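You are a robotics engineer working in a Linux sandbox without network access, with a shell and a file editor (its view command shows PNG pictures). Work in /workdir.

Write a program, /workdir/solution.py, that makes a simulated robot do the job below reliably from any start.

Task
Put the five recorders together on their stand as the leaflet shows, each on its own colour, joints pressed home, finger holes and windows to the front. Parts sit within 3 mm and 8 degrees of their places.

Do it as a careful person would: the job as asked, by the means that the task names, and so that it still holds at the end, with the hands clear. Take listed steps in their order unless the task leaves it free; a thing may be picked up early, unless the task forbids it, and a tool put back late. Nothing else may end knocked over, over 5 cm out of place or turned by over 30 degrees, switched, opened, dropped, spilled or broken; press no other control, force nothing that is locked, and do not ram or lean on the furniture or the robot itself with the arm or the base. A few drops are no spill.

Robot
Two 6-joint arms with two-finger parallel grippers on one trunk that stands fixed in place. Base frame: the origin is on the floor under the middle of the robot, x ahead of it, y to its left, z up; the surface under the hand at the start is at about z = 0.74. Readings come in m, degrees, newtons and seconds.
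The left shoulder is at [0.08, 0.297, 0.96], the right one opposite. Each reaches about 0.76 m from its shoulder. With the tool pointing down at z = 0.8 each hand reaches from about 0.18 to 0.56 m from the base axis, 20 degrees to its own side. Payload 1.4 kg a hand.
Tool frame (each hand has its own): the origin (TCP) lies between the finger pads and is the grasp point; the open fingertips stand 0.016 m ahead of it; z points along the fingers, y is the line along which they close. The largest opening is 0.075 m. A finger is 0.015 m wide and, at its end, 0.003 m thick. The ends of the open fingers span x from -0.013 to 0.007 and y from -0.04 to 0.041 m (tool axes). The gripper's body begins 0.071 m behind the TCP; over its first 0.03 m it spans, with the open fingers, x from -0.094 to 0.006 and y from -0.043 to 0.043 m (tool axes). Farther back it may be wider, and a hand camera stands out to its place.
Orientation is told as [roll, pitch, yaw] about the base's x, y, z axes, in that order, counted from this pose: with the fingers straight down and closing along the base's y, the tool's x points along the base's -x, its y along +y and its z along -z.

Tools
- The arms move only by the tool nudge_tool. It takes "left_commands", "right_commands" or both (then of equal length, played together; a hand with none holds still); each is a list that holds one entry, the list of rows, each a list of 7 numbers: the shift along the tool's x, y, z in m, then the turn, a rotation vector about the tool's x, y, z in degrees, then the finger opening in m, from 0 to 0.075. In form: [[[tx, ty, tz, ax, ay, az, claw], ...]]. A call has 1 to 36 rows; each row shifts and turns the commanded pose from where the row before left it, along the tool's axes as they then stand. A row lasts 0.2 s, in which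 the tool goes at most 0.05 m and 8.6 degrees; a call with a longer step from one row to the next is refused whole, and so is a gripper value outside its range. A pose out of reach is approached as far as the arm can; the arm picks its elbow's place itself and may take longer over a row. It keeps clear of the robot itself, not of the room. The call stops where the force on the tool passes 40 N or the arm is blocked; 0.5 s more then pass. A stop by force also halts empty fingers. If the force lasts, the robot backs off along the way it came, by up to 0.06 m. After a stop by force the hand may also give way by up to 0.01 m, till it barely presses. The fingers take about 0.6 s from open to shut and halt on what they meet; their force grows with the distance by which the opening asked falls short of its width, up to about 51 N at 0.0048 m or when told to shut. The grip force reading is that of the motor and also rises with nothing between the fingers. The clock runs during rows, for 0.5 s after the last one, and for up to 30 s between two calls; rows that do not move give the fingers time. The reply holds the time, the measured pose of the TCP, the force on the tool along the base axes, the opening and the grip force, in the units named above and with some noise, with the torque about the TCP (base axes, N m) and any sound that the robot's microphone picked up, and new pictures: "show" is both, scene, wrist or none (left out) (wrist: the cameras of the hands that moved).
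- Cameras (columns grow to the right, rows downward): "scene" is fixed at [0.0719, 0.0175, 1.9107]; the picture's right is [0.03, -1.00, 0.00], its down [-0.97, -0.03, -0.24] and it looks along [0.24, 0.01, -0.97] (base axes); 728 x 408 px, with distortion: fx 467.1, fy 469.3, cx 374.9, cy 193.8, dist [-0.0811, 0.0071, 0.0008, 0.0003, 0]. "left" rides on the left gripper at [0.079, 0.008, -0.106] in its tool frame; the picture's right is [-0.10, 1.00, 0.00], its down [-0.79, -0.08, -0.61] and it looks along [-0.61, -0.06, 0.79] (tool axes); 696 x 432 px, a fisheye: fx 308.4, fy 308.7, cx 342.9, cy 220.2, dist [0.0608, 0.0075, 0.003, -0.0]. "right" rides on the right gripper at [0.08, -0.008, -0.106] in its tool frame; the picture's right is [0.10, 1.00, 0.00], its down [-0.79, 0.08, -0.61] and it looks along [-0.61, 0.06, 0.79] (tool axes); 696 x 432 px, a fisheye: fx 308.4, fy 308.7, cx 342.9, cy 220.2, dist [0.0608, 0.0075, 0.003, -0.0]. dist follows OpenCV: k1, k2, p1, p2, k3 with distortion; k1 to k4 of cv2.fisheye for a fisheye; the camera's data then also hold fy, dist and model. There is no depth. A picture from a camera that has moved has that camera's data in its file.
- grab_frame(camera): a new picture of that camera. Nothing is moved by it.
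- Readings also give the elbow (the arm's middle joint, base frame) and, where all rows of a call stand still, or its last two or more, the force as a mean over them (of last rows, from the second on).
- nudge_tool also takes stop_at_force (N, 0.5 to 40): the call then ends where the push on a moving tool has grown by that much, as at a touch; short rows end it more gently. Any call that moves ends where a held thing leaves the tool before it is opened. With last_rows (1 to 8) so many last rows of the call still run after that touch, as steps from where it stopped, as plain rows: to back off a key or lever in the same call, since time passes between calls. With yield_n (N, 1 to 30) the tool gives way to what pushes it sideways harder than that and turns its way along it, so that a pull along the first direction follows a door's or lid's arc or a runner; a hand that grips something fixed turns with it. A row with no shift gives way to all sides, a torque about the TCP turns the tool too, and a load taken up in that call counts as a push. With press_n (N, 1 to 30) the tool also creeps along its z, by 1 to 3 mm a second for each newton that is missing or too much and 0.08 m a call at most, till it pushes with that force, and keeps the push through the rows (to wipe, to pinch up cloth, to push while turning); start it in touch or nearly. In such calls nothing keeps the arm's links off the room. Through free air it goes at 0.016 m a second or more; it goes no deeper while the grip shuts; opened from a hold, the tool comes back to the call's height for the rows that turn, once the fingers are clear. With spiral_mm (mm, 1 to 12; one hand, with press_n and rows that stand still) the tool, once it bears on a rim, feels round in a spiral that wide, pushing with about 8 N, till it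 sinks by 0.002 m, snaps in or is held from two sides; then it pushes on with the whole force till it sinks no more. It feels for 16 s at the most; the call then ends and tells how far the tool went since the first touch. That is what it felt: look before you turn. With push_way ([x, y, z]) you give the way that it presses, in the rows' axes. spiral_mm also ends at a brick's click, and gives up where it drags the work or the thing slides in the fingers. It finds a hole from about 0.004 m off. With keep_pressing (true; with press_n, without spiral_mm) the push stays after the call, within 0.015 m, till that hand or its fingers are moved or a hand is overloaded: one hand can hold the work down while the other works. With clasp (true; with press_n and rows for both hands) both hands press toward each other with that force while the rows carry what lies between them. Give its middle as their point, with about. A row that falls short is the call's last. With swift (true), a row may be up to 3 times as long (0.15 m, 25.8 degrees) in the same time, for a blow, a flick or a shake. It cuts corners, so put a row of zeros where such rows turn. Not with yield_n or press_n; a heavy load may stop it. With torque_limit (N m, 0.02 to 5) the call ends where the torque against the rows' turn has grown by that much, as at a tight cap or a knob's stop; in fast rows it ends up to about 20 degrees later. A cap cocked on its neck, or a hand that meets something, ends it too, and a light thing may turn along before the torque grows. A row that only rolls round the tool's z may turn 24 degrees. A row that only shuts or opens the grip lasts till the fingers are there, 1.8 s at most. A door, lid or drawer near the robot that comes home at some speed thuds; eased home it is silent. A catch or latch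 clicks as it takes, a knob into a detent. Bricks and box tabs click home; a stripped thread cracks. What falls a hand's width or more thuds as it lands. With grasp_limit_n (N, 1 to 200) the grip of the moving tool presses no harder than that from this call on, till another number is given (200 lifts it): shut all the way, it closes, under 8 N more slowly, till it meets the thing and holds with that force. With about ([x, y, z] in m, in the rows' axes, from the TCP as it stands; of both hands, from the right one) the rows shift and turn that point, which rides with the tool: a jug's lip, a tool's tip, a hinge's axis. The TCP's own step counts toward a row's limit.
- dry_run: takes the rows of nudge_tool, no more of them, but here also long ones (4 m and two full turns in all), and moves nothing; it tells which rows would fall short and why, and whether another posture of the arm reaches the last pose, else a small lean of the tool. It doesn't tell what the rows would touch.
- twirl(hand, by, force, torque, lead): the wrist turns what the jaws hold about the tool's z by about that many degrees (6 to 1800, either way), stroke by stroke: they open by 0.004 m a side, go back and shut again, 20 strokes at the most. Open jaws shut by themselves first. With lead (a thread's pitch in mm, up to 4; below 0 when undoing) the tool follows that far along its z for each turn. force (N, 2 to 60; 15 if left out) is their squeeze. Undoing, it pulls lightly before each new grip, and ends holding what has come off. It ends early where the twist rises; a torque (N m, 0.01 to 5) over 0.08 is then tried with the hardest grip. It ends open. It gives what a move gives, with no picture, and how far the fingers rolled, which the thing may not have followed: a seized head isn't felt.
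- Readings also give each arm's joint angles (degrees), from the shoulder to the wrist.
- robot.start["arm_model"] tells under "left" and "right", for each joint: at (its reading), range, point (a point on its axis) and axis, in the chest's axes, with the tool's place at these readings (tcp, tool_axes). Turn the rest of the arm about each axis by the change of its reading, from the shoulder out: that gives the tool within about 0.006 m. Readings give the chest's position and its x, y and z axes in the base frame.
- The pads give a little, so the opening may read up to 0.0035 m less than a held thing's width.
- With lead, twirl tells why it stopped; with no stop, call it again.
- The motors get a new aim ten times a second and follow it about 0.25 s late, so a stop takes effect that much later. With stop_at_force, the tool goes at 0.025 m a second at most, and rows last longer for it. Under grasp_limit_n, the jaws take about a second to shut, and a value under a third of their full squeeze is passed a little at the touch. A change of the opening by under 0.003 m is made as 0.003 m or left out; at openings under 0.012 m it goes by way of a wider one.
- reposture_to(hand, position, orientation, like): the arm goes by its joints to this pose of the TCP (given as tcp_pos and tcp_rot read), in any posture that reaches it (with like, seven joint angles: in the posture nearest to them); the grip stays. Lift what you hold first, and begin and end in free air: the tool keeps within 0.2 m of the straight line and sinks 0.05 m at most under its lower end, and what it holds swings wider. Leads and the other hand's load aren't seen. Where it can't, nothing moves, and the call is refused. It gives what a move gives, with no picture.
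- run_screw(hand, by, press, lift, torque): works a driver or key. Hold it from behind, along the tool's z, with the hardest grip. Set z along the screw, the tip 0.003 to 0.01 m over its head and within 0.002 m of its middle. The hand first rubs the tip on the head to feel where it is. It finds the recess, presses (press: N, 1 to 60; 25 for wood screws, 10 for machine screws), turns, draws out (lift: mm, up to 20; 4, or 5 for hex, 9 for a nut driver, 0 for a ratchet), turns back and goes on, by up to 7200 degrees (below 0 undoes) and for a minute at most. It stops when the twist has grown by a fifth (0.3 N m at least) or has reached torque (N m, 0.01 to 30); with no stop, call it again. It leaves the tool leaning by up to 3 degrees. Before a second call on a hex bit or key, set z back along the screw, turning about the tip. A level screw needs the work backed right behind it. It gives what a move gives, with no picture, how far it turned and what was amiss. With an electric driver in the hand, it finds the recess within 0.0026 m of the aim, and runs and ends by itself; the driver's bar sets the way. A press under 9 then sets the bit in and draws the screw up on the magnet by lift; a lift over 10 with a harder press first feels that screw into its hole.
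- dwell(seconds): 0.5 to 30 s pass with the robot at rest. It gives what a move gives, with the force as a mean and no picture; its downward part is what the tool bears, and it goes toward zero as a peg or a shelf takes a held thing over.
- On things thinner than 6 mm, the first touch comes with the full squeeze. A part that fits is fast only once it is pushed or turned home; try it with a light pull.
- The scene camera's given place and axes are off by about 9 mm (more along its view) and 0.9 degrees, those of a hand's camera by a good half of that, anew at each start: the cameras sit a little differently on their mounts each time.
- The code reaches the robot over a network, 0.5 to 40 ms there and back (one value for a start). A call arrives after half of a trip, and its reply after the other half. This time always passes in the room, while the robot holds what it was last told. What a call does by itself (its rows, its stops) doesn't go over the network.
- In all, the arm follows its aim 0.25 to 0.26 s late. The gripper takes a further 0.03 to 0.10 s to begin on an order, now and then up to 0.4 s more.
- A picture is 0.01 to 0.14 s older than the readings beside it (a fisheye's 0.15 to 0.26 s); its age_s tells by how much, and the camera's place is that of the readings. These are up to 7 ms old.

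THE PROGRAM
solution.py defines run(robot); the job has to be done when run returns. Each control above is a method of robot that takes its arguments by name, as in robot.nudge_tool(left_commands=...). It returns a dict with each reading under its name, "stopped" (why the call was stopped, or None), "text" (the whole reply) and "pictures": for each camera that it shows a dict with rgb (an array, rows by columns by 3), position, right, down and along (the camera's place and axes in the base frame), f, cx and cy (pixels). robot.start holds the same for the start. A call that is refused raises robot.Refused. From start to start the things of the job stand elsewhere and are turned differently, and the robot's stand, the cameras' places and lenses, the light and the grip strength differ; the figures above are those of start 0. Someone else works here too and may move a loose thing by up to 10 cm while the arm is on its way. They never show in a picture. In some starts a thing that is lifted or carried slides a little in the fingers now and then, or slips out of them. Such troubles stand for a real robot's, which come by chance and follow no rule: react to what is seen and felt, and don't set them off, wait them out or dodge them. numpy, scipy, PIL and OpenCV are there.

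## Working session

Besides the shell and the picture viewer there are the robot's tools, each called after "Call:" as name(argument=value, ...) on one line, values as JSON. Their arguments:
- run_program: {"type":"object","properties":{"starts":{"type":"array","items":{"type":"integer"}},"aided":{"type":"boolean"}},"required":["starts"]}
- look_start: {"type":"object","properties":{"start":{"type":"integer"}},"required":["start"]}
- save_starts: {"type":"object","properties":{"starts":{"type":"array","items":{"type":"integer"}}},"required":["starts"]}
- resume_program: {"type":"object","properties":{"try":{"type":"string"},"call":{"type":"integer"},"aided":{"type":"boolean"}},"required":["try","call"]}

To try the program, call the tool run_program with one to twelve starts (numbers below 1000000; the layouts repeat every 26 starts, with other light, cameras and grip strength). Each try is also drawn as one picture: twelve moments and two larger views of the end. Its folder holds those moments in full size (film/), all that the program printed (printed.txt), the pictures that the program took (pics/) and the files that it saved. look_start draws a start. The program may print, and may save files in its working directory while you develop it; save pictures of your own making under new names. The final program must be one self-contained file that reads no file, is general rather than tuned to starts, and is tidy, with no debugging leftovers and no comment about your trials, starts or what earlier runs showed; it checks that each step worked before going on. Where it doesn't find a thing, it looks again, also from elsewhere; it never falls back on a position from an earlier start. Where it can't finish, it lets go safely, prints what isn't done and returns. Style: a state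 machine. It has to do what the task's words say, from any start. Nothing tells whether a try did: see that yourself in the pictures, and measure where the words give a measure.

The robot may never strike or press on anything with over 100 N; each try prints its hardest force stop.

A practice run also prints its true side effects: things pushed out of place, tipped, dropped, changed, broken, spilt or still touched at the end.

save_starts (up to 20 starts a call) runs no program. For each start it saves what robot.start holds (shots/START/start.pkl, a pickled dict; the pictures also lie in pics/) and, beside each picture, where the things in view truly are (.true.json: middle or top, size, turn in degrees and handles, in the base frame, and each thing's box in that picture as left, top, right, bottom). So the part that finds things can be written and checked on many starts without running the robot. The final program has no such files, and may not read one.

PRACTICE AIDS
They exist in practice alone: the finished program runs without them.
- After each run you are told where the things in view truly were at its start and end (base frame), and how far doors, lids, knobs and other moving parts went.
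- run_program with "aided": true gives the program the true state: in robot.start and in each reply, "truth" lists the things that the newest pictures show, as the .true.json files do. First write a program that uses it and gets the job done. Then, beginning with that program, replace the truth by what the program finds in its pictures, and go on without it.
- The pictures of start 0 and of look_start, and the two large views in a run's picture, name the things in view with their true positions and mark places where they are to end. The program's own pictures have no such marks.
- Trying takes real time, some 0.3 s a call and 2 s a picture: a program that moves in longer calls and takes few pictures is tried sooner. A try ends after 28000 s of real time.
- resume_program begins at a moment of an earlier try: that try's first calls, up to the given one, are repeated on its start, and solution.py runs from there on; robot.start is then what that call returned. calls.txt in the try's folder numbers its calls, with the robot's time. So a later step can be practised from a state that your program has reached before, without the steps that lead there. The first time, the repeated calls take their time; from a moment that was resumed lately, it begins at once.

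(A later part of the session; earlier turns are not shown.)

```bash
cd /workdir && cat src/80_job.py src/70_pilot.py
```

```text
# ------------------------------------------------------------- state machine

# Poses of the left hand: x, y, z, heading, lean, roll.
TOUR = [(0.5, 0.15, 1.05, 20, 30, -10), (0.4, 0.2, 1.0, 50, 30, -30), (0.3, 0.15, 1.0, 30, 10, -10),
        (0.2, 0.15, 1.0, 0, 50, -10), (0.45, 0.15, 1.0, 30, 50, 0), (0.2, 0.15, 1.0, -30, 40, 20),
        (0.2, 0.25, 1.0, -50, 30, 20), (0.25, 0.5, 1.0, 0, 10, -30), (0.25, 0.6, 1.0, 0, 50, 20),
        (0.25, 0.6, 1.0, -10, 20, 30), (0.55, 0.55, 1.05, -20, 50, 30), (0.45, 0.6, 1.0, -30, 50, 0),
        (0.5, 0.35, 1.0, -60, 50, 30), (0.45, 0.15, 1.0, -80, 20, 10)]
FACING = {"foot": 6 * DEG, "body": 6 * DEG, "head": 2.5 * DEG}    # a recorder is trued up once it is whole
PATIENCE = 6                                                      # hitches with one part before it is given up


class Job:
    """Each state is a method that returns the next state."""

    def __init__(self, robot):
        self.rig, self.scene = Rig(robot), Scene()
        self.pilot = Pilot(self.rig, self.scene)
        self.views, self.points = [], None
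        stages = [("head", True), ("foot", False), ("head", True), ("body", False), ("head", False)]
        self.agenda = [(part, early) for kind, early in stages for part in self.scene.of_kind(kind)]
        self.part, self.move, self.missing = None, None, []
        self.hitches, self.shunned = Counter(), defaultdict(list)
        self.reached_in = False                                   # whether the fingers are beside a part

    def run(self, state):
        while state:
            state = self.step(state)

    def step(self, state):
        try:
            return state()
        except (Hitch, self.rig.robot.Refused) as hitch:
            print(f"{self.part}, {state.__name__}: {hitch}")
            self.hitches[self.part] += 1
            return self.recover if self.part and self.hitches[self.part] < 2 * PATIENCE else None

    def calibrate(self):
        """Looks at the table from all round, and learns from that how arms and cameras truly stand."""
        for arm in self.rig.arms:
            arm.opening = AJAR
        for stop in range(len(TOUR)):
            self.rig.glide({arm: [arm.posture(*TOUR[(7 + arm.sign * (stop + 1)) % len(TOUR)])] for arm in self.rig.arms})
            self.views += self.rig.look(*self.rig.arms)
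        self.points = calibrate(self.rig.arms, self.views)
        for arm in self.rig.arms:
            balance_colours(arm, self.views)
        return self.survey

    def survey(self):
        """Finds the things, levels the model on them, and finds them once more."""
        scene, views = self.scene, self.views
        for _ in range(2):
            votes = Votes(views)
            scene.find_leaflet(self.points)
            scene.find_stand(votes, views)
            scene.find(scene.pieces, votes, views)
            motion = scene.slope()
            self.points = carry(motion, self.points)
            for arm in self.rig.arms:
                arm.base = motion @ arm.base
            for view in views:
                view.place(motion @ view.pose)
            for part in scene.known:
                part.place = motion @ part.place
        if len(scene.known) < len(scene.parts):
            raise Hitch("not all parts are seen")
        scene.find_board()
        scene.find_table()
        for part in scene.pieces:
            face(part, scene.nearest(part, views, 10), scene.besides(part))
        self.views = []
        return self.select

    def done(self, part):
        scene = self.scene
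        if any(scene.mate(other) is part and scene.seated(other) for other in scene.pieces):
            return True
        return (scene.seated(part) and (part.joined or part.kind == "foot") and part.faced
                and abs(scene.off_front(part)) < FACING[part.kind])

    def select(self):
        """Turns to the next part, in the leaflet's order."""
        while self.agenda and not self.missing:
            self.part, early = self.agenda[0]
            if self.hitches[self.part] < PATIENCE and self.part.place is not None:
                if early:
                    return self.foresee
                if self.scene.seated(self.scene.mate(self.part)) and not self.done(self.part):
                    return self.plan
            self.agenda.pop(0)
        return self.locate if self.missing else self.finish

    def foresee(self):
        """Plans to bring a head nearer now if the growing recorders would bar the way to it."""
        scene, part = self.scene, self.part
        to_come = [replace(other, place=scene.due_pose(other)).solid for other in scene.pieces if other is not part]
        planner = Planner(scene, self.rig.arms, part, self.shunned[part], to_come)
        move = planner.costs(planner.source, planner.later_rooms).min() > AWKWARD and planner.plan(to_table=True)
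        if move and self.hitches[part] < PATIENCE / 2:
            self.move = move
            return self.approach
        self.agenda.pop(0)
        return self.select

    def plan(self):
        part = self.part
        move = Planner(self.scene, self.rig.arms, part, self.shunned[part]).plan()
        if not move:
            raise Hitch("no way to move it is found")
        self.move = move
        return self.transport if part.holder else self.approach

    def approach(self):
        """Brings the open hand close, and makes sure that things are as planned for."""
        part, move, arm = self.part, self.move, self.move.arm
        self.hitches[part] += 0.25
        self.pilot.park(self.rig.other(arm))
        if not self.pilot.go(arm, arm.solve(part.pose @ move.grasp @ frame(-STANDOFF * Z)), move.opening):
            raise Hitch("there is no free way to it")
        self.take_stock(self.rig.look(arm))
        shift, turned = distance(move.source.pose @ move.grasp, part.pose @ move.grasp)
        as_planned = shift < 0.006 and turned < (8 if part.faced else 30) * DEG
        return self.grasp if as_planned and not self.missing and not self.done(part) else self.select

    def take_stock(self, views):
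        """Updates the part at hand from new views, and notes what is missing; tells whether its front was seen."""
        scene, part = self.scene, self.part
        before = yaw(part.pose)
        found = scene.sight(part, views)
        self.missing += [part] * (not found) + [other for other in scene.gone(views) if other is not part]
        seen = found and face(part, views, scene.besides(part))
        for below in scene.stack(part)[1:]:
            below.place = about(below.point(0), yaw(part.pose) - before) @ below.place
        return seen

    def grasp(self):
        part, move, arm = self.part, self.move, self.move.arm
        tool = part.pose @ frame(rotation=turn(2, yaw(inverse(part.pose) @ move.source.pose))) @ move.grasp
        self.reached_in = True
        for _ in range(3):
            if distance(arm.tool, tool)[0] > 0.0015:
                self.rig.slide(arm, tool)
        if distance(arm.tool, tool)[0] > 0.005:
            raise Hitch("the hand doesn't get there")
        self.rig.jaws(arm, 0.0)
        if arm.width < 2 * part.shape.radius_at(move.grasp[2, 3]) - 0.005:
            raise Hitch("the fingers have missed it")
        for each in self.scene.stack(part):
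            each.place, each.holder = inverse(arm.tool) @ each.place, arm
        return self.twist if part.upright and distance(move.source.pose, move.target.pose)[0] < 0.008 else self.lift

    def target_tool(self, height=0.0):
        """The tool's pose that holds the part at this height over its target."""
        part, move = self.part, self.move
        pose = move.target.pose @ frame(rotation=turn(2, yaw(move.grasp @ part.place)))
        if move.target.mate:
            due = self.scene.due_pose(part)
            pose = due if move.last else frame(due[:3, 3], pose[:3, :3])
        return frame(height * Z) @ pose @ inverse(part.place)

    def grip_changed(self):
        shift, turned = distance(self.move.grasp, inverse(self.part.place))
        return shift > 0.008 or turned > (14 if self.part.faced else 35) * DEG

    def twist(self):
        """Turns the part where it stands, as far as there is room for."""
        part, move, arm = self.part, self.move, self.move.arm
        angle = wrap(yaw(self.target_tool() @ inverse(arm.tool)))
        angles = np.linspace(0, angle, int(abs(angle) / (4 * DEG)) + 2)
        tools = about(part.point(0), angles) @ arm.tool
        room = Room(self.scene, arm, self.rig.other(arm), without=self.scene.stack(part))
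        free = [np.isfinite(room.cost(arm.solve(tools @ frame(-back * Z)), move.opening, LEAST_GAP - 0.001, AMPLE))
                for back in (0, STANDOFF)]
        ends = np.flatnonzero(np.cumprod(free[0]) * free[1])
        if not ends.any():
            self.shunned[part].append((arm, arm.tool))
            return self.release
        tools = tools[:ends[-1] + 1]
        self.rig.follow(arm, arm.solve(np.concatenate([frame(0.003 * Z) @ tools, frame(-0.001 * Z) @ tools[-1:]])))
        return self.release

    def lift(self):
        arm = self.move.arm
        self.rig.slide(arm, frame((self.move.source.depth + HEADROOM) * Z) @ arm.tool, 0.008)
        self.scene.gauge(self.part, self.rig.look(arm))
        return self.plan if self.grip_changed() else self.transport

    def transport(self):
        arm, target = self.move.arm, self.move.target
        self.pilot.park(self.rig.other(arm))
        if not self.pilot.go(arm, arm.solve(self.target_tool(target.depth + HEADROOM)), 0.0):
            raise Hitch("there is no free way to its place")
        return self.align if target.mate else self.set_down

    def set_down(self):
        """Stands or lays the part on the table, to take it anew."""
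        arm = self.move.arm
        self.scene.gauge(self.part, self.rig.look(arm))
        if self.grip_changed():
            return self.plan
        self.rig.slide(arm, self.target_tool(HOVER))
        self.rig.follow(arm, [arm.levelled(arm.angles, self.part.place[:3, 3], self.part.point(0)[2] - drop)
                              for drop in np.linspace(0, self.part.bottom - TABLE + 0.002, 4)[1:]])
        return self.release

    def align(self):
        """Lines the part up over its mate, seen by its own hand's camera and from the side by the other."""
        part, arm, target = self.part, self.move.arm, self.move.target
        mate, mouth = target.mate, target.mate.point(1)
        own_way, front = unit((carry(arm.tool, arm.mount[:3, 3]) - mouth) * [1, 1, 0]), mate.pose[:3, 0]

        def appeal(ways):
            return 2.5 * np.abs(ways @ np.cross(Z, own_way)) - ways[:, 2] + 1.5 * np.minimum(ways @ front, 0.6)

        self.pilot.post([self.rig.other(arm)], mouth + np.outer([-0.04, -0.02, 0, 0.01, 0.02, 0.04], Z), 0.18, appeal,
                        [other for other in self.scene.known if other not in (part, mate)])
        for _ in range(6):
            self.scene.gauge(part, self.rig.look(*self.rig.arms), mate)
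            if self.grip_changed():
                return self.plan
            tip, mouth, hover = part.place[:3, 3], mate.point(1), self.target_tool(target.depth + HOVER)
            shift, turned = distance(arm.tool, hover)
            if shift > 0.008 or turned > 2.5 * DEG:
                self.rig.slide(arm, hover)
            elif np.linalg.norm(arm.landing(tip, mouth[2])[0] - mouth) < 0.0008:
                return self.insert
            self.rig.trim(arm, tip, mouth)
        raise Hitch("it doesn't come into line")

    def insert(self):
        part, move, arm = self.part, self.move, self.move.arm
        self.rig.heard = ""
        self.rig.follow(arm, [arm.levelled(arm.angles, part.place[:3, 3], move.target.mate.point(1)[2] - 0.004)])
        self.rig.slide(arm, self.target_tool(-0.0015 if part.kind == "foot" else 0.001), 0.004)
        if self.scene.off_nest(part)[2] > 0.005:
            raise Hitch("it doesn't slide on")
        return self.match if move.last and part.kind != "foot" else self.release

    def match(self):
        """Makes sure that the joint is straight and the holes are in line, before it is pressed."""
        part, arm, mate = self.part, self.move.arm, self.move.target.mate
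        for _ in range(3):
            self.scene.gauge(part, self.rig.look(*self.rig.arms), mate)
            if np.linalg.norm(self.scene.off_nest(part)[:2]) > 0.003:
                raise Hitch("it has missed the joint")
            if abs(wrap(yaw(part.pose) - yaw(mate.pose))) < 3 * DEG or "snap" in self.rig.heard:
                break
            self.rig.slide(arm, self.target_tool(0.003))
        return self.press

    def press(self):
        """Presses harder step by step, holding the part in line, till the joint snaps home."""
        arm, tool, aside = self.move.arm, self.target_tool(), np.zeros(3)
        for force in np.arange(10, PRESS + 5, 4):
            drift = (arm.tool - tool)[:3, 3]
            if "snap" in self.rig.heard or np.linalg.norm(drift) > 0.012:
                break
            aside -= 200 * drift * [1, 1, 0]
            self.rig.push(arm, tool, aside - force * Z)
        self.rig.push(arm, tool, np.zeros(3), 8)
        self.part.joined = "snap" in self.rig.heard
        return self.release

    def release(self):
        arm = self.move.arm
        self.scene.let_go(self.part)
        self.rig.jaws(arm, self.move.opening)
        self.rig.slide(arm, arm.tool @ frame(-STANDOFF * Z))
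        self.reached_in = False
        return self.check

    def check(self):
        """Looks whether the part has stayed where it was put."""
        seen = self.take_stock(self.rig.look(self.move.arm))
        return self.inspect if self.move.last and not seen and not self.missing else self.select

    def inspect(self):
        """Looks at the part from the side on which its holes or window should be."""
        part, front = self.part, self.part.pose[:3, 0]
        self.pilot.park(self.move.arm, self.rig.other(self.move.arm))
        arm = self.pilot.post(self.rig.arms, [part.point(share) for share in (0.2, 0.5, 0.65, 0.9)], 0.18,
                              lambda ways: 3 * ways @ front, self.scene.besides(part))
        self.take_stock(self.rig.look(arm))
        return self.select

    def locate(self):
        """Looks for a missing part: first round where it was, then all over the table."""
        scene, part = self.scene, self.missing.pop(0)
        last = part.point(0.5) * [1, 1, 0] + TABLE * Z
        self.pilot.park(self.move.arm, self.rig.other(self.move.arm))
        self.pilot.unknown = [Solid(frame(last), (0.12, 0.12, part.shape.length))]
        for middle in [last] + [np.array([x, y, TABLE]) for x in (0.33, 0.62) for y in (0.42, 0, -0.42)]:
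            views = []
            for _ in range(3):
                used = [unit(view.eye - middle) for view in views]
                arm = self.pilot.post(self.rig.arms, middle + 0.03 * Z + 0.1 * turn(2, AROUND[::6])[..., 0], 0.3,
                                      lambda ways: 2 * ways[:, 2] - sum(3 * np.maximum(ways @ way, 0) ** 6 for way in used), [])
                views += self.rig.look(arm)
                self.pilot.park(arm)
            if part.place is None or not scene.sight(part, views):
                part.faced, part.doubt = part.kind == "head", 0.0
                scene.find([part], Votes(views, np.clip(middle[:2] + [[-0.24], [0.24]], *TABLE_CORNERS)), views)
            if part.place is not None:
                face(part, views, scene.besides(part))
                break
        self.pilot.unknown = []
        return self.select

    def recover(self):
        """Gets back to a known state after a hitch."""
        part, arm = self.part, self.move.arm
        if part.holder and arm.width > part.shape.radius:
            if part.joined or "snap" in self.rig.heard and self.scene.seated(part):
                part.joined = part.kind != "foot"
                return self.release
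            mouth = self.scene.mate(part).point(1)
            if np.linalg.norm((part.point(0) - mouth)[:2]) < 0.02:
                self.rig.slide(arm, frame(max(mouth[2] + HEADROOM - part.bottom, 0) * Z) @ arm.tool, 0.008)
            self.shunned[part].append((arm, arm.tool))
            return self.plan
        self.shunned[part].append((arm, self.move.source.pose @ self.move.grasp))
        return self.release if self.reached_in else self.select

    def finish(self):
        self.pilot.park(self.move.arm, self.rig.other(self.move.arm))
        for part in self.scene.pieces:
            if not self.done(part):
                print(f"Not done: the {part}")
        return None


# ------------------------------------------------------------ getting around

PARK = (0.25, 0.56, 1.06, 30, 35, 0)


class Pilot:
    """Takes the arms from place to place, clear of everything known."""

    def __init__(self, rig, scene):
        self.rig, self.scene = rig, scene
        self.unknown = []                                         # room in which a missing part may be

    def room(self, arm):
        return Room(self.scene, arm, self.rig.other(arm), to_come=self.unknown)

    def go(self, arm, angles, opening):
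        route = joint_margin(angles - arm.offset) > 2 * DEG and self.room(arm).route(angles, max(opening, arm.width))
        if not route:
            return False
        arm.opening = opening
        self.rig.glide({arm: route})
        return True

    def park(self, *arms):
        for arm in arms:
            if np.abs(arm.angles - arm.posture(*PARK)).max() > 3 * DEG and not self.go(arm, arm.posture(*PARK), AJAR):
                raise Hitch(f"the {arm.side} arm has no free way back")

    def post(self, arms, points, distance, appeal, others):
        """Brings the camera of one of these arms to where it sees some points; returns that arm."""
        found = [each for arm in arms for each in self.room(arm).vantages(np.array(points), distance, appeal, others)]
        for _, arm, angles in sorted(found, key=lambda each: each[0]):
            if self.go(arm, angles, AJAR):
                return arm
        raise Hitch("there is no place to look from")
```

```bash
cd /workdir && cat src/40_fitting.py src/45_search.py src/50_scene.py
```

```text
# ------------------------------------------------------------ colour and fit

# Tints as log(red / green), log(blue / green): at their dullest, at their fullest, and how far they scatter.
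TINTS = {
    "red": (0.52, -0.1, 1.0, -0.1, 0.06), "cream": (0.06, -0.2, 0.16, -0.29, 0.045),
    "brown": (0.3, -0.19, 0.5, -0.32, 0.05), "blue": (0.04, 0.15, -0.26, 0.52, 0.06),
    "green": (-0.03, -0.29, -0.48, -0.42, 0.065), "ivory": (0.0, -0.1, 0.15, -0.18, 0.07),
    "wood": (0.22, -0.27, 0.28, -0.45, 0.06)}
TABLE_TINT = np.array([0.13, 0.0, -0.21])


def likeness(colours, tint):
    """How well colours suit a tint, from 0 to 1."""
    logs = np.log(colours + np.float32(6))
    u, v = logs[..., 0] - logs[..., 1] - tint[..., 0], logs[..., 2] - logs[..., 1] - tint[..., 1]
    du, dv = tint[..., 2] - tint[..., 0], tint[..., 3] - tint[..., 1]
    share = np.clip((u * du + v * dv) / (du * du + dv * dv), 0, 1)
    return np.exp(-0.5 * ((u - share * du) ** 2 + (v - share * dv) ** 2) / tint[..., 4] ** 2)


def balance_colours(arm, views):
    """Takes the cast out of an arm's camera, with the table as its measure."""
    spots = np.stack(np.meshgrid(np.arange(0.2, 0.7, 0.02), np.arange(-0.5, 0.5, 0.02), TABLE), -1).reshape(-1, 3)
    logs = np.log(6.0 + np.vstack([sample(view.rgb, view.pixels(spots))[view.sees(spots)]
                                   for view in views if view.arm is arm]))
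    arm.gains = np.exp(TABLE_TINT - np.median(logs - logs[:, 1:2], axis=0)).astype(np.float32)


def in_sight(view, points, others):
    """Which points neither the robot nor one of the other parts hides."""
    clear = view.sees(points)
    if others:
        poses = np.array([other.pose_in(view) for other in others])
        length, radius = np.array([(other.shape.length, other.shape.radius) for other in others]).T
        ray, foot, axis = unit(points - view.eye), poses[:, :3, 3] - view.eye, poses[:, :3, 2]
        slant, ahead, rise = ray @ axis.T, ray @ foot.T, (foot * axis).sum(1)
        height = np.clip((slant * ahead - rise) / (1.0001 - slant ** 2), radius / 2, length - radius / 2)
        depth = ahead + height * slant
        aside = (foot ** 2).sum(1) + 2 * height * rise + height ** 2 - depth ** 2
        nearer = (depth > 0) & (depth < np.linalg.norm(points - view.eye, axis=-1, keepdims=True) - 0.025)
        clear &= ~(nearer & (aside < radius ** 2)).any(-1)
    return clear


EDGE_STEPS = np.arange(-20, 21)
EDGE_FILTER = np.float32((lambda d: d * np.exp(-d * d / 4.5) / 2.17)(EDGE_STEPS - EDGE_STEPS[4:-4, None]))


def trace(view, points, normals, tints, reach):
    """Edges across an outline: how far out each lies from its point, and how well it suits the part."""
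    step = np.maximum(0.5 * np.linalg.norm(points - view.eye, axis=1, keepdims=True) / view.lens[0], reach / 15)
    middles = view.pixels(points)[:, None]
    across = view.pixels(points + step * normals)[:, None] - middles
    lines, aside = middles + EDGE_STEPS[:, None] * across, 1.3 * unit(across[..., ::-1] * [1, -1])
    colours = view.colours(np.array([lines - aside, lines, lines + aside])).mean(0)
    change = EDGE_FILTER @ colours / (colours.mean((1, 2), keepdims=True) + 25)
    strength = np.sqrt(change.mean(-1) ** 2 + 5 * change.var(-1)) + 1e-6
    before, here, after = strength[:, :-2], strength[:, 1:-1], strength[:, 2:]
    peaks = (here > before) & (here >= after)
    shifts = np.where(peaks, (after - before) / np.where(peaks, 2 * (2 * here - before - after), 1), 0)
    like = likeness(colours, tints[:, None])
    inside, outside = like[:, 1:-9], like[:, 9:-1]
    merit = peaks * here ** 3 / (here ** 2 + 0.035 ** 2) / cv2.dilate(here, np.ones((1, 13)))
    return (EDGE_STEPS[5:-5] + shifts) * step, merit * (0.15 + 0.85 * inside) * (1 - 0.6 * outside)


def fit(slacks, views, others=(), reach=0.004):
    """Lays the outlines of parts on the edges in the views; returns how well each is borne out.

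    slacks gives each part's freedom: some axes, and the spread of its shift and turn in them.
    """
    parts = list(slacks)
    first = [part.place for part in parts]
    firmness = np.concatenate([slacks[part][1] for part in parts] + [[0.0005] * 3 * len(views)]) ** -2.0
    values, support = np.zeros(len(firmness)), np.zeros(len(parts))
    for blur in reach * 0.4 ** np.arange(int(np.log(0.0005 / reach) / np.log(0.4)) + 1):
        lines = []
        for (i, part), (j, view) in itertools.product(enumerate(parts), enumerate(views)):
            pose = part.pose_in(view)
            points, normals, paints = part.shape.outline(carry(inverse(pose), view.eye))
            quarters = 4 * i + (points[:, 2] / part.shape.length * 3.99).astype(int)
            points, normals = carry(pose, points), normals @ pose[:3, :3].T
            seen = in_sight(view, points + 0.001 * normals, [other for other in others if str(other) != str(part)])
            for other in others:
                if other.colour == part.colour and other.kind != part.kind:
                    seen &= ~other.shape.holds(carry(inverse(other.pose_in(view)), points))
            if seen.sum() < 6:
                continue
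            points, normals = points[seen], normals[seen]
            tints = np.array([TINTS[name] for name in (part.colour, "ivory", "wood")])[paints[seen]]
            axes = pose @ inverse(part.place) @ slacks[part][0]
            rates = np.zeros((len(points), len(values)))
            rates[:, 6 * i:][:, :3] = normals @ axes[:3, :3]
            rates[:, 6 * i:][:, 3:6] = np.cross(points - axes[:3, 3], normals) @ axes[:3, :3]
            offsets, merits = trace(view, points, normals, tints, 2 * blur)
            offsets += (rates @ values)[:, None]
            rates[:, 6 * len(parts) + 3 * j:][:, :3] = normals
            grain = np.linalg.norm(points - view.eye, axis=1) / view.lens[0]
            lines.append((rates, offsets, merits, grain, quarters[seen]))
        if not lines:
            break
        rates, offsets, merits, grain, quarters = map(np.concatenate, zip(*lines))
        for share in np.geomspace(1, 0.35, 6):
            width = np.hypot(0.7 * blur * share, 0.5 * grain)
            pulls = merits * np.exp(-0.5 * ((offsets - (rates @ values)[:, None]) / width[:, None]) ** 2)
            total = pulls.sum(1)
            weighted = rates.T / (total + 0.15) / (2 * width) ** 2
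            values = np.linalg.solve(weighted * total @ rates + np.diag(firmness), weighted @ (pulls * offsets).sum(1))
        for i, part in enumerate(parts):
            part.place = slacks[part][0] @ twist(values[6 * i:][:6]) @ inverse(slacks[part][0]) @ first[i]
        sought, met = (np.bincount(quarters, share / grain, 4 * len(parts)).reshape(-1, 4)
                       for share in (1, total / (total + 0.15)))
        support = sought.sum(1) / ((sought * (sought + 10000) / (met + 3500)).sum(1) + 10000)
    return support


SPINS = np.arange(-180, 180) * DEG


def mark_darkness(part, view, others):
    """For each mark and each turn of the part: the darkness found there, that expected, and its noise."""
    pose, shape = part.pose_in(view), part.shape
    grain = np.linalg.norm(carry(pose, shape.length / 2 * Z) - view.eye) / view.lens[0]
    for height, angle, tall, wide in shape.marks:
        out = turn(2, SPINS + angle)[..., 0]
        heights = height + np.array([-0.3 * tall, 0.3 * tall, -tall - 2.2 * grain, tall + 2.2 * grain])[:, None, None]
        points = carry(pose, (shape.radius_at(heights) + 0.0003) * out + heights * Z)
        normals = unit(np.cross(np.cross(Z, out) @ pose[:3, :3].T, points[3] - points[2]))
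        facing = (normals * unit(view.eye - points[0])).sum(1)
        light = (view.colours(view.pixels(points)) - view.black * view.arm.gains).max(-1)
        plain = np.maximum(light[2:].min(0), 3)
        clear = (facing > 0.1) & in_sight(view, points[0] + 0.002 * normals, others)
        bell = np.exp(-0.5 * (SPINS * shape.radius_at(height) / (0.6 * wide)) ** 2)
        darkness = np.clip((light[2:].min(0) - light[:2].mean(0)) / plain, -0.3, 1) * clear
        found = np.convolve(np.tile(darkness, 3), bell / bell.sum())[540:900]
        area = tall * wide * np.maximum(facing, 0) / grain ** 2
        plainly = np.clip(facing / 0.2 - 1.6, 0, 1) * minimum_filter1d(clear, 13, mode="wrap")
        yield found, 0.75 * plainly * area / (area + 2), 0.04 + 2.5 / plain


def face(part, views, others):
    """Turns a part's axes so that x points where its holes or window are; tells whether they were seen."""
    marks = []
    for view in views:
        twin = replace(part)
        if fit({twin: (twin.place, [0.001] * 3 + [0.004] * 3)}, [view], others, 0.002)[0] > 0.3:
            marks += mark_darkness(twin, view, others)
    if not marks:
        return False
    found, expected, noise = np.moveaxis(marks, 1, 0)
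    evidence = ((np.clip(found, 0, 1.3 * expected) - expected / 2) * expected / (noise ** 2 + expected ** 2 / 50)).sum(0)
    against = np.minimum(maximum_filter1d(evidence, 25, mode="wrap"), 0)
    part.faced &= bool(part.kind == "head" or against[len(SPINS) // 2] > -12)
    odds = evidence + part.doubt + np.log1p(300 * part.faced * np.exp(-0.5 * (SPINS / (12 * DEG)) ** 2))
    belief, best = np.exp(odds - odds.max()), odds.argmax()
    near = np.abs(wrap(SPINS - SPINS[best])) < 12 * DEG
    seen = bool(evidence[best] > 7 and belief[near].sum() > 0.95 * belief.sum())
    if seen:
        darkness = (expected / noise ** 2)[:, best] @ found * near
        belief = np.maximum(darkness - 0.85 * darkness.max(), 0)
    if seen or not part.faced:
        spin = np.angle(belief @ np.exp(1j * SPINS))
        part.place = part.place @ frame(rotation=turn(2, spin))
        part.faced, part.doubt = seen, np.roll(part.doubt + against, -round(spin / DEG)) * (not seen)
    return seen


# -------------------------------------------------------------------- search

CELL, LAYER = 0.005, 0.018
LAYERS = TABLE + 0.012 + LAYER * np.arange(8)
TABLE_CORNERS = np.array([[0.13, -0.69], [0.88, 0.69]])


def colour_maps(view):
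    """For each pixel, how much it looks like a part of each colour."""
    colours = cv2.GaussianBlur(view.rgb * view.arm.gains, (0, 0), 1.0)
    maps = {colour: likeness(colours, np.float32(TINTS[colour])) for colour in COLOURS}
    # The table is cream too, so cream counts only beside a crisp edge between cream and cream.
    light = np.log(colours.mean(-1) + 25)
    edges = np.hypot(cv2.Sobel(light, -1, 1, 0), cv2.Sobel(light, -1, 0, 1)) / 8
    edges = np.clip((edges - cv2.blur(edges, (11, 11)) - 0.003) / 0.008, 0, 1)
    edges = cv2.blur(edges * cv2.erode(maps["cream"], np.ones((7, 7))), (3, 3))
    disc = cv2.getStructuringElement(cv2.MORPH_ELLIPSE, (21, 21))
    maps["cream"] = cv2.morphologyEx(maps["cream"], cv2.MORPH_CLOSE, disc) * np.minimum(1.5 * cv2.dilate(edges, disc), 1)
    return np.dstack(list(maps.values()))


class Votes:
    """How strongly some views speak for each colour, on a grid in the space over the table."""

    def __init__(self, views, corners=TABLE_CORNERS):
        axes = [np.arange(low, high, CELL) for low, high in np.transpose(corners)]
        self.grid = np.stack(np.meshgrid(*axes, LAYERS, indexing="ij"), -1).astype(np.float32)
        self.votes = np.zeros(self.grid.shape[:3] + (len(COLOURS),), np.float32)
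        total = np.full(self.grid.shape[:3] + (1,), 1.5, np.float32)
        for view in views:
            pixels = view.pixels(self.grid)
            seen = view.sees(self.grid, pixels)
            weight = 1 / (0.05 + ((self.grid[seen] - view.eye) ** 2).sum(-1, keepdims=True))
            self.votes[seen] += weight * sample(colour_maps(view), pixels[seen])
            total[seen] += weight
        self.votes /= total
        self.open = np.ones(self.grid.shape[:3], bool)

    def at(self, colour, points, anywhere=True):
        cells = np.rint((points - self.grid[0, 0, 0]) / [CELL, CELL, LAYER]).astype(int)
        cells = np.moveaxis(np.clip(cells, 0, np.array(self.grid.shape[:3]) - 1), -1, 0)
        return self.votes[(*cells, COLOURS.index(colour))] * (anywhere | self.open[tuple(cells)])

    def strike(self, solid, margin):
        """Rules out the room that something known fills."""
        near = solid.near(self.grid, margin)
        self.open[near] &= solid.distance(self.grid[near]) > margin

    def guesses(self, part, count):
        """The likeliest poses of a part, standing and lying."""
        length, own = part.shape.length, self.votes[..., COLOURS.index(part.colour)]
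        contrast = (cv2.blur(own, (3, 3)) - cv2.blur(own, (17, 17))) * self.open
        along = np.linspace(-0.38, 0.38, 7)[:, None] * length * Z
        about = turn(2, np.arange(12) * np.pi / 6)[..., 0] * ([[0.03], [0.05]] * 6)
        core = np.vstack([along + 0.007 * side for side in (X, Y, -X, -Y)])
        beside = np.vstack([along + 0.032 * X, along - 0.032 * X, np.outer([-1, 1] * 3, Z) * (length / 2 + 0.008)])
        lying = turn(2, np.arange(18) * np.pi / 18) @ turn(0, np.pi / 2)
        for layer, height, axes, around in [(2, TABLE + length / 2 + 0.004, np.eye(3)[None], about),
                                            (0, TABLE + part.shape.radius, lying, beside),
                                            (2, TABLE + part.shape.radius + 0.022, lying, beside)]:
            cells = np.argsort(-contrast[..., layer], axis=None)[:1200]
            middles = self.grid[..., 0, :].reshape(-1, 3)[cells] * [1, 1, 0] + height * Z
            poses = frame(middles[:, None], axes).reshape(-1, 4, 4)
            inside = np.sqrt(self.at(part.colour, carry(poses, core), False)).mean(1) ** 2
            scores = inside - 0.8 * self.at(part.colour, carry(poses, around)).mean(1)
            for rank in range(count):
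                best = scores.argmax()
                yield scores[best] / (1 + rank), poses[best] @ frame(-length / 2 * Z)
                scores[np.linalg.norm(poses[:, :3, 3] - poses[best, :3, 3], axis=1) < 0.022] = -1

    def stand(self):
        """The likeliest pose of the stand: x points to its front."""
        middles = self.grid[..., 0, :].reshape(-1, 1, 3)
        found = []
        for axes in turn(2, np.pi + np.arange(-12, 13, 3) * DEG):
            scores = sum(self.at(colour, middles + (seat + 0.013 * np.array([X, Y, -X, -Y])) @ axes.T).sum(1)
                         for colour, seat in zip(COLOURS, SEATS))
            found.append((scores.max(), frame([*middles[scores.argmax(), 0, :2], TABLE + STAND_SIZE[2]], axes)))
        return max(found, key=lambda each: each[0])[1]


# --------------------------------------------------------------------- scene

SEEN = 0.42                                                       # support from which a fit is believed
GLIMPSED = 0.27                                                   # support that will do where a part is expected


def loose(part, shift, rise, tilt):
    """The freedom, for fit(), of a part that rests somewhere. Only a head's outline tells its spin."""
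    spin = 15 * shift if part.kind == "head" else 0.0001
    if part.upright:
        return frame(part.point(0)), [shift, shift, rise, tilt, tilt, spin]
    across = unit(np.cross(part.pose[:3, 2], Z))
    axes = np.column_stack([across, np.cross(part.pose[:3, 2], across), part.pose[:3, 2]])
    return frame(part.point(0.5), axes), [shift, rise, shift, tilt, 20 * shift, spin]


def gripped(part, shift):
    """The freedom, for fit(), of a part between the fingers."""
    axis = part.place[:3, 2]
    across = unit(np.cross(Y, axis))
    return (frame(rotation=np.column_stack([across, np.cross(axis, across), axis])),
            np.multiply([1, 0.3, 1, 8, 25, 15 if part.kind == "head" else 0.01], shift))


class Scene:
    """What is known of the things on the table."""

    def __init__(self):
        shapes = {(kind, small): Shape(kind, small) for kind in KINDS for small in (False, True)}
        self.parts = {(colour, kind): Part(colour, kind, shapes[kind, colour in SMALL], faced=kind in ("seat", "head"))
                      for kind in ("seat", "body", "head", "foot") for colour in COLOURS}
        self.fixtures = {"table": Solid(frame((0.5, 0, TABLE - 0.1)), (1, 2, 0.1)),
                         "plate": Solid(frame((0, 0, 0.8225)), (0.15, 0.515, 0.0325)),
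                         "trunk": Solid(frame((-0.08, 0, 1.3)), 0.5 * Z, 0.05)}
        self.table_spots = np.zeros((0, 3))

    def of_kind(self, kind):
        return [self.parts[colour, kind] for colour in COLOURS]

    @property
    def pieces(self):
        return [part for part in self.parts.values() if part.kind != "seat"]

    @property
    def known(self):
        return [part for part in self.parts.values() if part.place is not None]

    def besides(self, part):
        return [other for other in self.known if other is not part]

    def mate(self, part):
        """What a part belongs on."""
        return self.parts[part.colour, KINDS[KINDS.index(part.kind) - 1]]

    def stack(self, part):
        """A part and those joined to it below."""
        return [part] + (self.stack(self.mate(part)) if part.joined else [])

    def off_nest(self, part):
        """From where a part's lower end belongs to where it is."""
        mate = self.mate(part)
        return part.point(0) - carry(mate.pose, mate.shape.nest * Z)

    def seated(self, part):
        return part.kind == "seat" or (part.place is not None and part.upright and self.seated(self.mate(part))
                                       and (np.abs(self.off_nest(part)) < [0.005, 0.005, 0.007]).all())

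    def off_front(self, part):
        """By how much a part, with those joined to it, is turned from the front."""
        front = yaw(self.parts[part.colour, "seat"].pose)
        turns = np.unwrap([yaw(each.pose) - front for each in self.stack(part)])
        return wrap((turns.min() + turns.max()) / 2)

    def due_pose(self, part):
        """Where a part belongs: in line with the one below, and once joined to that, facing front with it."""
        mate = self.mate(part)
        if part.joined:
            return about(part.point(0), -self.off_front(part)) @ part.pose
        if not self.seated(mate):
            return self.due_pose(mate) @ frame(mate.shape.nest * Z)
        facing = yaw(self.parts[part.colour, "seat"].pose) + self.off_front(mate)
        return frame(carry(mate.pose, mate.shape.nest * Z), turn(2, facing))

    def shown(self, part, view):
        """The share of a part that nothing hides in a view."""
        probes = carry(part.pose_in(view), np.outer(np.arange(0.1, 1, 0.2), Z) * part.shape.length)
        clear = in_sight(view, probes, self.besides(part))
        rays = probes + np.geomspace(0.06, 0.9, 12)[:, None, None] * (view.eye - probes)
        for solid in self.fixtures.values():
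            clear &= (solid.distance(rays) > 0).all(0)
        return clear.mean()

    def nearest(self, part, views, count=7):
        """The closest views of a part."""
        views = sorted(views, key=lambda view: np.linalg.norm(view.eye - part.point(0.5)))
        return tuple(itertools.islice((view for view in views if self.shown(part, view) > 0.5), count))

    def let_go(self, part):
        """Notes that a part, with those joined to it, rests where it is."""
        for each in reversed(self.stack(part)):
            each.place, each.holder = each.pose, None
            if self.seated(each):
                each.place = frame(each.point(0) - self.off_nest(each), turn(2, yaw(each.pose)))

    def sight(self, part, views):
        """Brings a resting part's pose up to date; tells whether the views show it about there."""
        for shift in (0.002, 0.007):
            trial = replace(part)
            if fit({trial: loose(trial, shift, 0.001, 3 * shift)}, views, self.known, 2 * shift)[0] > SEEN:
                part.place = trial.place
                return True
        return False

    def gauge(self, part, views, mate=None):
        """Measures how a part lies in the fingers, and with that where its mate stands."""
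        parts = [part] + [mate] * bool(mate)
        before = [each.place for each in parts]
        square = twist([0, 0, 0, *np.cross(Y, part.place[:3, 2]) * part.place[1, 2]])
        results = []
        for shift, motion in [(0.002, frame()), (0.006, frame()), (0.006, square)]:
            for each, place in zip(parts, before):
                each.place = motion @ place if each is part else place
            slacks = {each: gripped(each, shift) if each is part else loose(each, 0.002, 0.001, 0.01) for each in parts}
            results.append((fit(slacks, views, self.known, 2 * shift).min(), [each.place for each in parts]))
            if results[-1][0] > SEEN + 0.1:
                break
        support, places = max(results, key=lambda result: result[0])
        for each, place in zip(parts, places if support > GLIMPSED else before):
            each.place = place
        if support <= GLIMPSED:
            raise Hitch("it isn't seen in the fingers as it should be")
        return [face(each, views, self.besides(each)) for each in parts]

    def gone(self, views):
        """The loose parts that these views should show and don't."""
        for part in self.known:
            if not part.holder and not self.seated(part):
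                clear = [view for view in views
                         if np.linalg.norm(view.eye - part.point(0.5)) < 0.38 and self.shown(part, view) == 1]
                trial = replace(part)
                if clear and fit({trial: loose(trial, 0.002, 0.001, 0.01)}, clear, self.known)[0] < GLIMPSED:
                    yield part

    def find_leaflet(self, points):
        """The leaflet is the plane on the table that bears most of the matched spots."""
        points = points[Solid(frame((0.72, 0, 0.93)), (0.28, 0.6, 0.17)).near(points, 0)]
        if len(points) < 30:
            raise Hitch("no leaflet is seen")
        terms = np.column_stack([points[:, 1:], np.ones(len(points))])
        picks = DICE.integers(len(points), size=(300, 3))
        near = np.abs(points[:, 0] - (np.linalg.pinv(terms[picks]) @ points[picks, :1])[..., 0] @ terms.T) < 0.003
        near = near[near.sum(1).argmax()]
        back = unit(np.r_[1, -np.linalg.lstsq(terms[near], points[near, 0], rcond=None)[0][:2]])
        axes = np.column_stack([back, unit(np.cross(Z, back)), np.cross(back, unit(np.cross(Z, back)))])
        low, high = (points[near] @ axes).min(0) - [0, 0.008, 0.04], (points[near] @ axes).max(0) + [0.12, 0.008, 0.01]
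        self.fixtures["leaflet"] = Solid(frame(axes @ (low + high) / 2, axes), (high - low) / 2)

    def find_stand(self, votes, views):
        stand, seats = votes.stand(), self.of_kind("seat")
        for seat, spot in zip(seats, SEATS):
            seat.place = stand @ frame(spot)
        support = np.array([fit({seat: loose(seat, 0.01, 0.01, 0.001)}, self.nearest(seat, views), reach=0.012)[0]
                            for seat in seats])
        if np.median(support) < 0.3:
            raise Hitch("the stand is not seen")
        spots = np.array([seat.point(0) for seat in seats])
        row = np.median([unit(b - a) for a, b in itertools.combinations(spots, 2)], axis=0)
        axes = turn(2, np.arctan2(-row[0], row[1]))
        stand = frame(np.median(spots - SEATS @ axes.T, axis=0), axes)
        for seat, spot in zip(seats, SEATS):
            seat.place = stand @ frame(spot)
        self.fixtures["stand"] = Solid(stand @ frame(-STAND_SIZE / 2 * Z), STAND_SIZE / 2)

    def find_board(self):
        """The drying board lies under the bodies that stand on its pegs."""
        spots = np.array([body.point(0) for body in self.of_kind("body")])
        (x, y), (first, second), angle = cv2.minAreaRect(np.float32(spots[:, :2]))
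        axes = turn(2, (angle + 90 * (first < second)) * DEG)
        self.fixtures["board"] = Solid(frame((x, y, TABLE + BOARD_SIZE[2] / 2), axes), BOARD_SIZE / 2)
        for colour, spot in zip(COLOURS, spots):
            self.fixtures[colour + " peg"] = Solid(frame(spot + BOARD_PEG / 2 * Z), BOARD_PEG / 2 * Z, 0.005)

    def find_table(self):
        """There is table at least as far as things stand on it."""
        things = np.array([part.point(0.5) for part in self.known])
        axes = [np.arange(low, high, 0.015) for low, high in zip(things.min(0)[:2], things.max(0)[:2])]
        self.table_spots = np.stack(np.meshgrid(*axes, TABLE), -1).reshape(-1, 3)

    def find(self, parts, votes, views):
        """Looks for parts wherever their colours show."""
        for part in parts:
            part.place = None
        for name in ("stand", "leaflet"):
            votes.strike(self.fixtures[name], 0.007)
        for part in self.known:
            votes.strike(part.solid, 0.004)
        for effort, part in itertools.product((3, 36), parts):
            if part.place is not None:
                continue
            guesses = [pose for _, pose in sorted(votes.guesses(part, 5), key=lambda guess: -guess[0])[:8]]
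            for pose in (guesses[:1] + guesses[:3]) * 7:
                middle = frame(carry(pose, part.shape.length / 2 * Z))
                guesses.append(middle @ twist(DICE.normal(0, [0.012, 0.012, 0, 0, 0, 0.15])) @ inverse(middle) @ pose)
            best = (SEEN + 0.15 / effort, None)
            for guess in guesses[:effort]:
                best = max(best, *self.try_out(part, guess, views), key=lambda result: result[0])
                if best[0] > SEEN + 0.06:
                    break
            part.place = best[1]
            if part.place is not None:
                votes.strike(part.solid, 0.004)

    def try_out(self, part, guess, views):
        """Fits from a guessed pose, both ways round if it is a lying one: their support and pose."""
        flipped = guess @ frame(part.shape.length * Z, turn(1, np.pi))
        for start in [guess] if guess[2, 2] > 0.9 else [guess, flipped]:
            trial = replace(part, place=start)
            near = self.nearest(trial, views)
            support = fit({trial: loose(trial, 0.01, 0.007, 0.05)}, near, self.known, 0.014)[0]
            apart = all(other.solid.distance(trial.point(0.5)) > 0.003 for other in self.known if other.kind != "seat")
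            yield support * (apart and len(near) > 1), trial.place

    def slope(self):
        """The motion that lays the plane on which the parts rest onto the table's."""
        floors = {"seat": STAND_SIZE[2], "body": BOARD_SIZE[2]}
        terms = np.array([[*part.point(0.5)[:2], 1] for part in self.known])
        heights = np.array([(part.point(0)[2] if part.upright else part.point(0.4)[2] - part.shape.radius)
                            - floors.get(part.kind, 0) - TABLE for part in self.known])
        weights = np.ones(len(terms))
        for _ in range(20):
            plane = np.linalg.lstsq(terms * weights[:, None], heights * weights, rcond=None)[0]
            weights = 1 / np.hypot(terms @ plane - heights, 0.001)
        return frame((TABLE - plane[2]) * Z) @ twist([0, 0, 0, -plane[1], plane[0], 0]) @ frame(-TABLE * Z)
```

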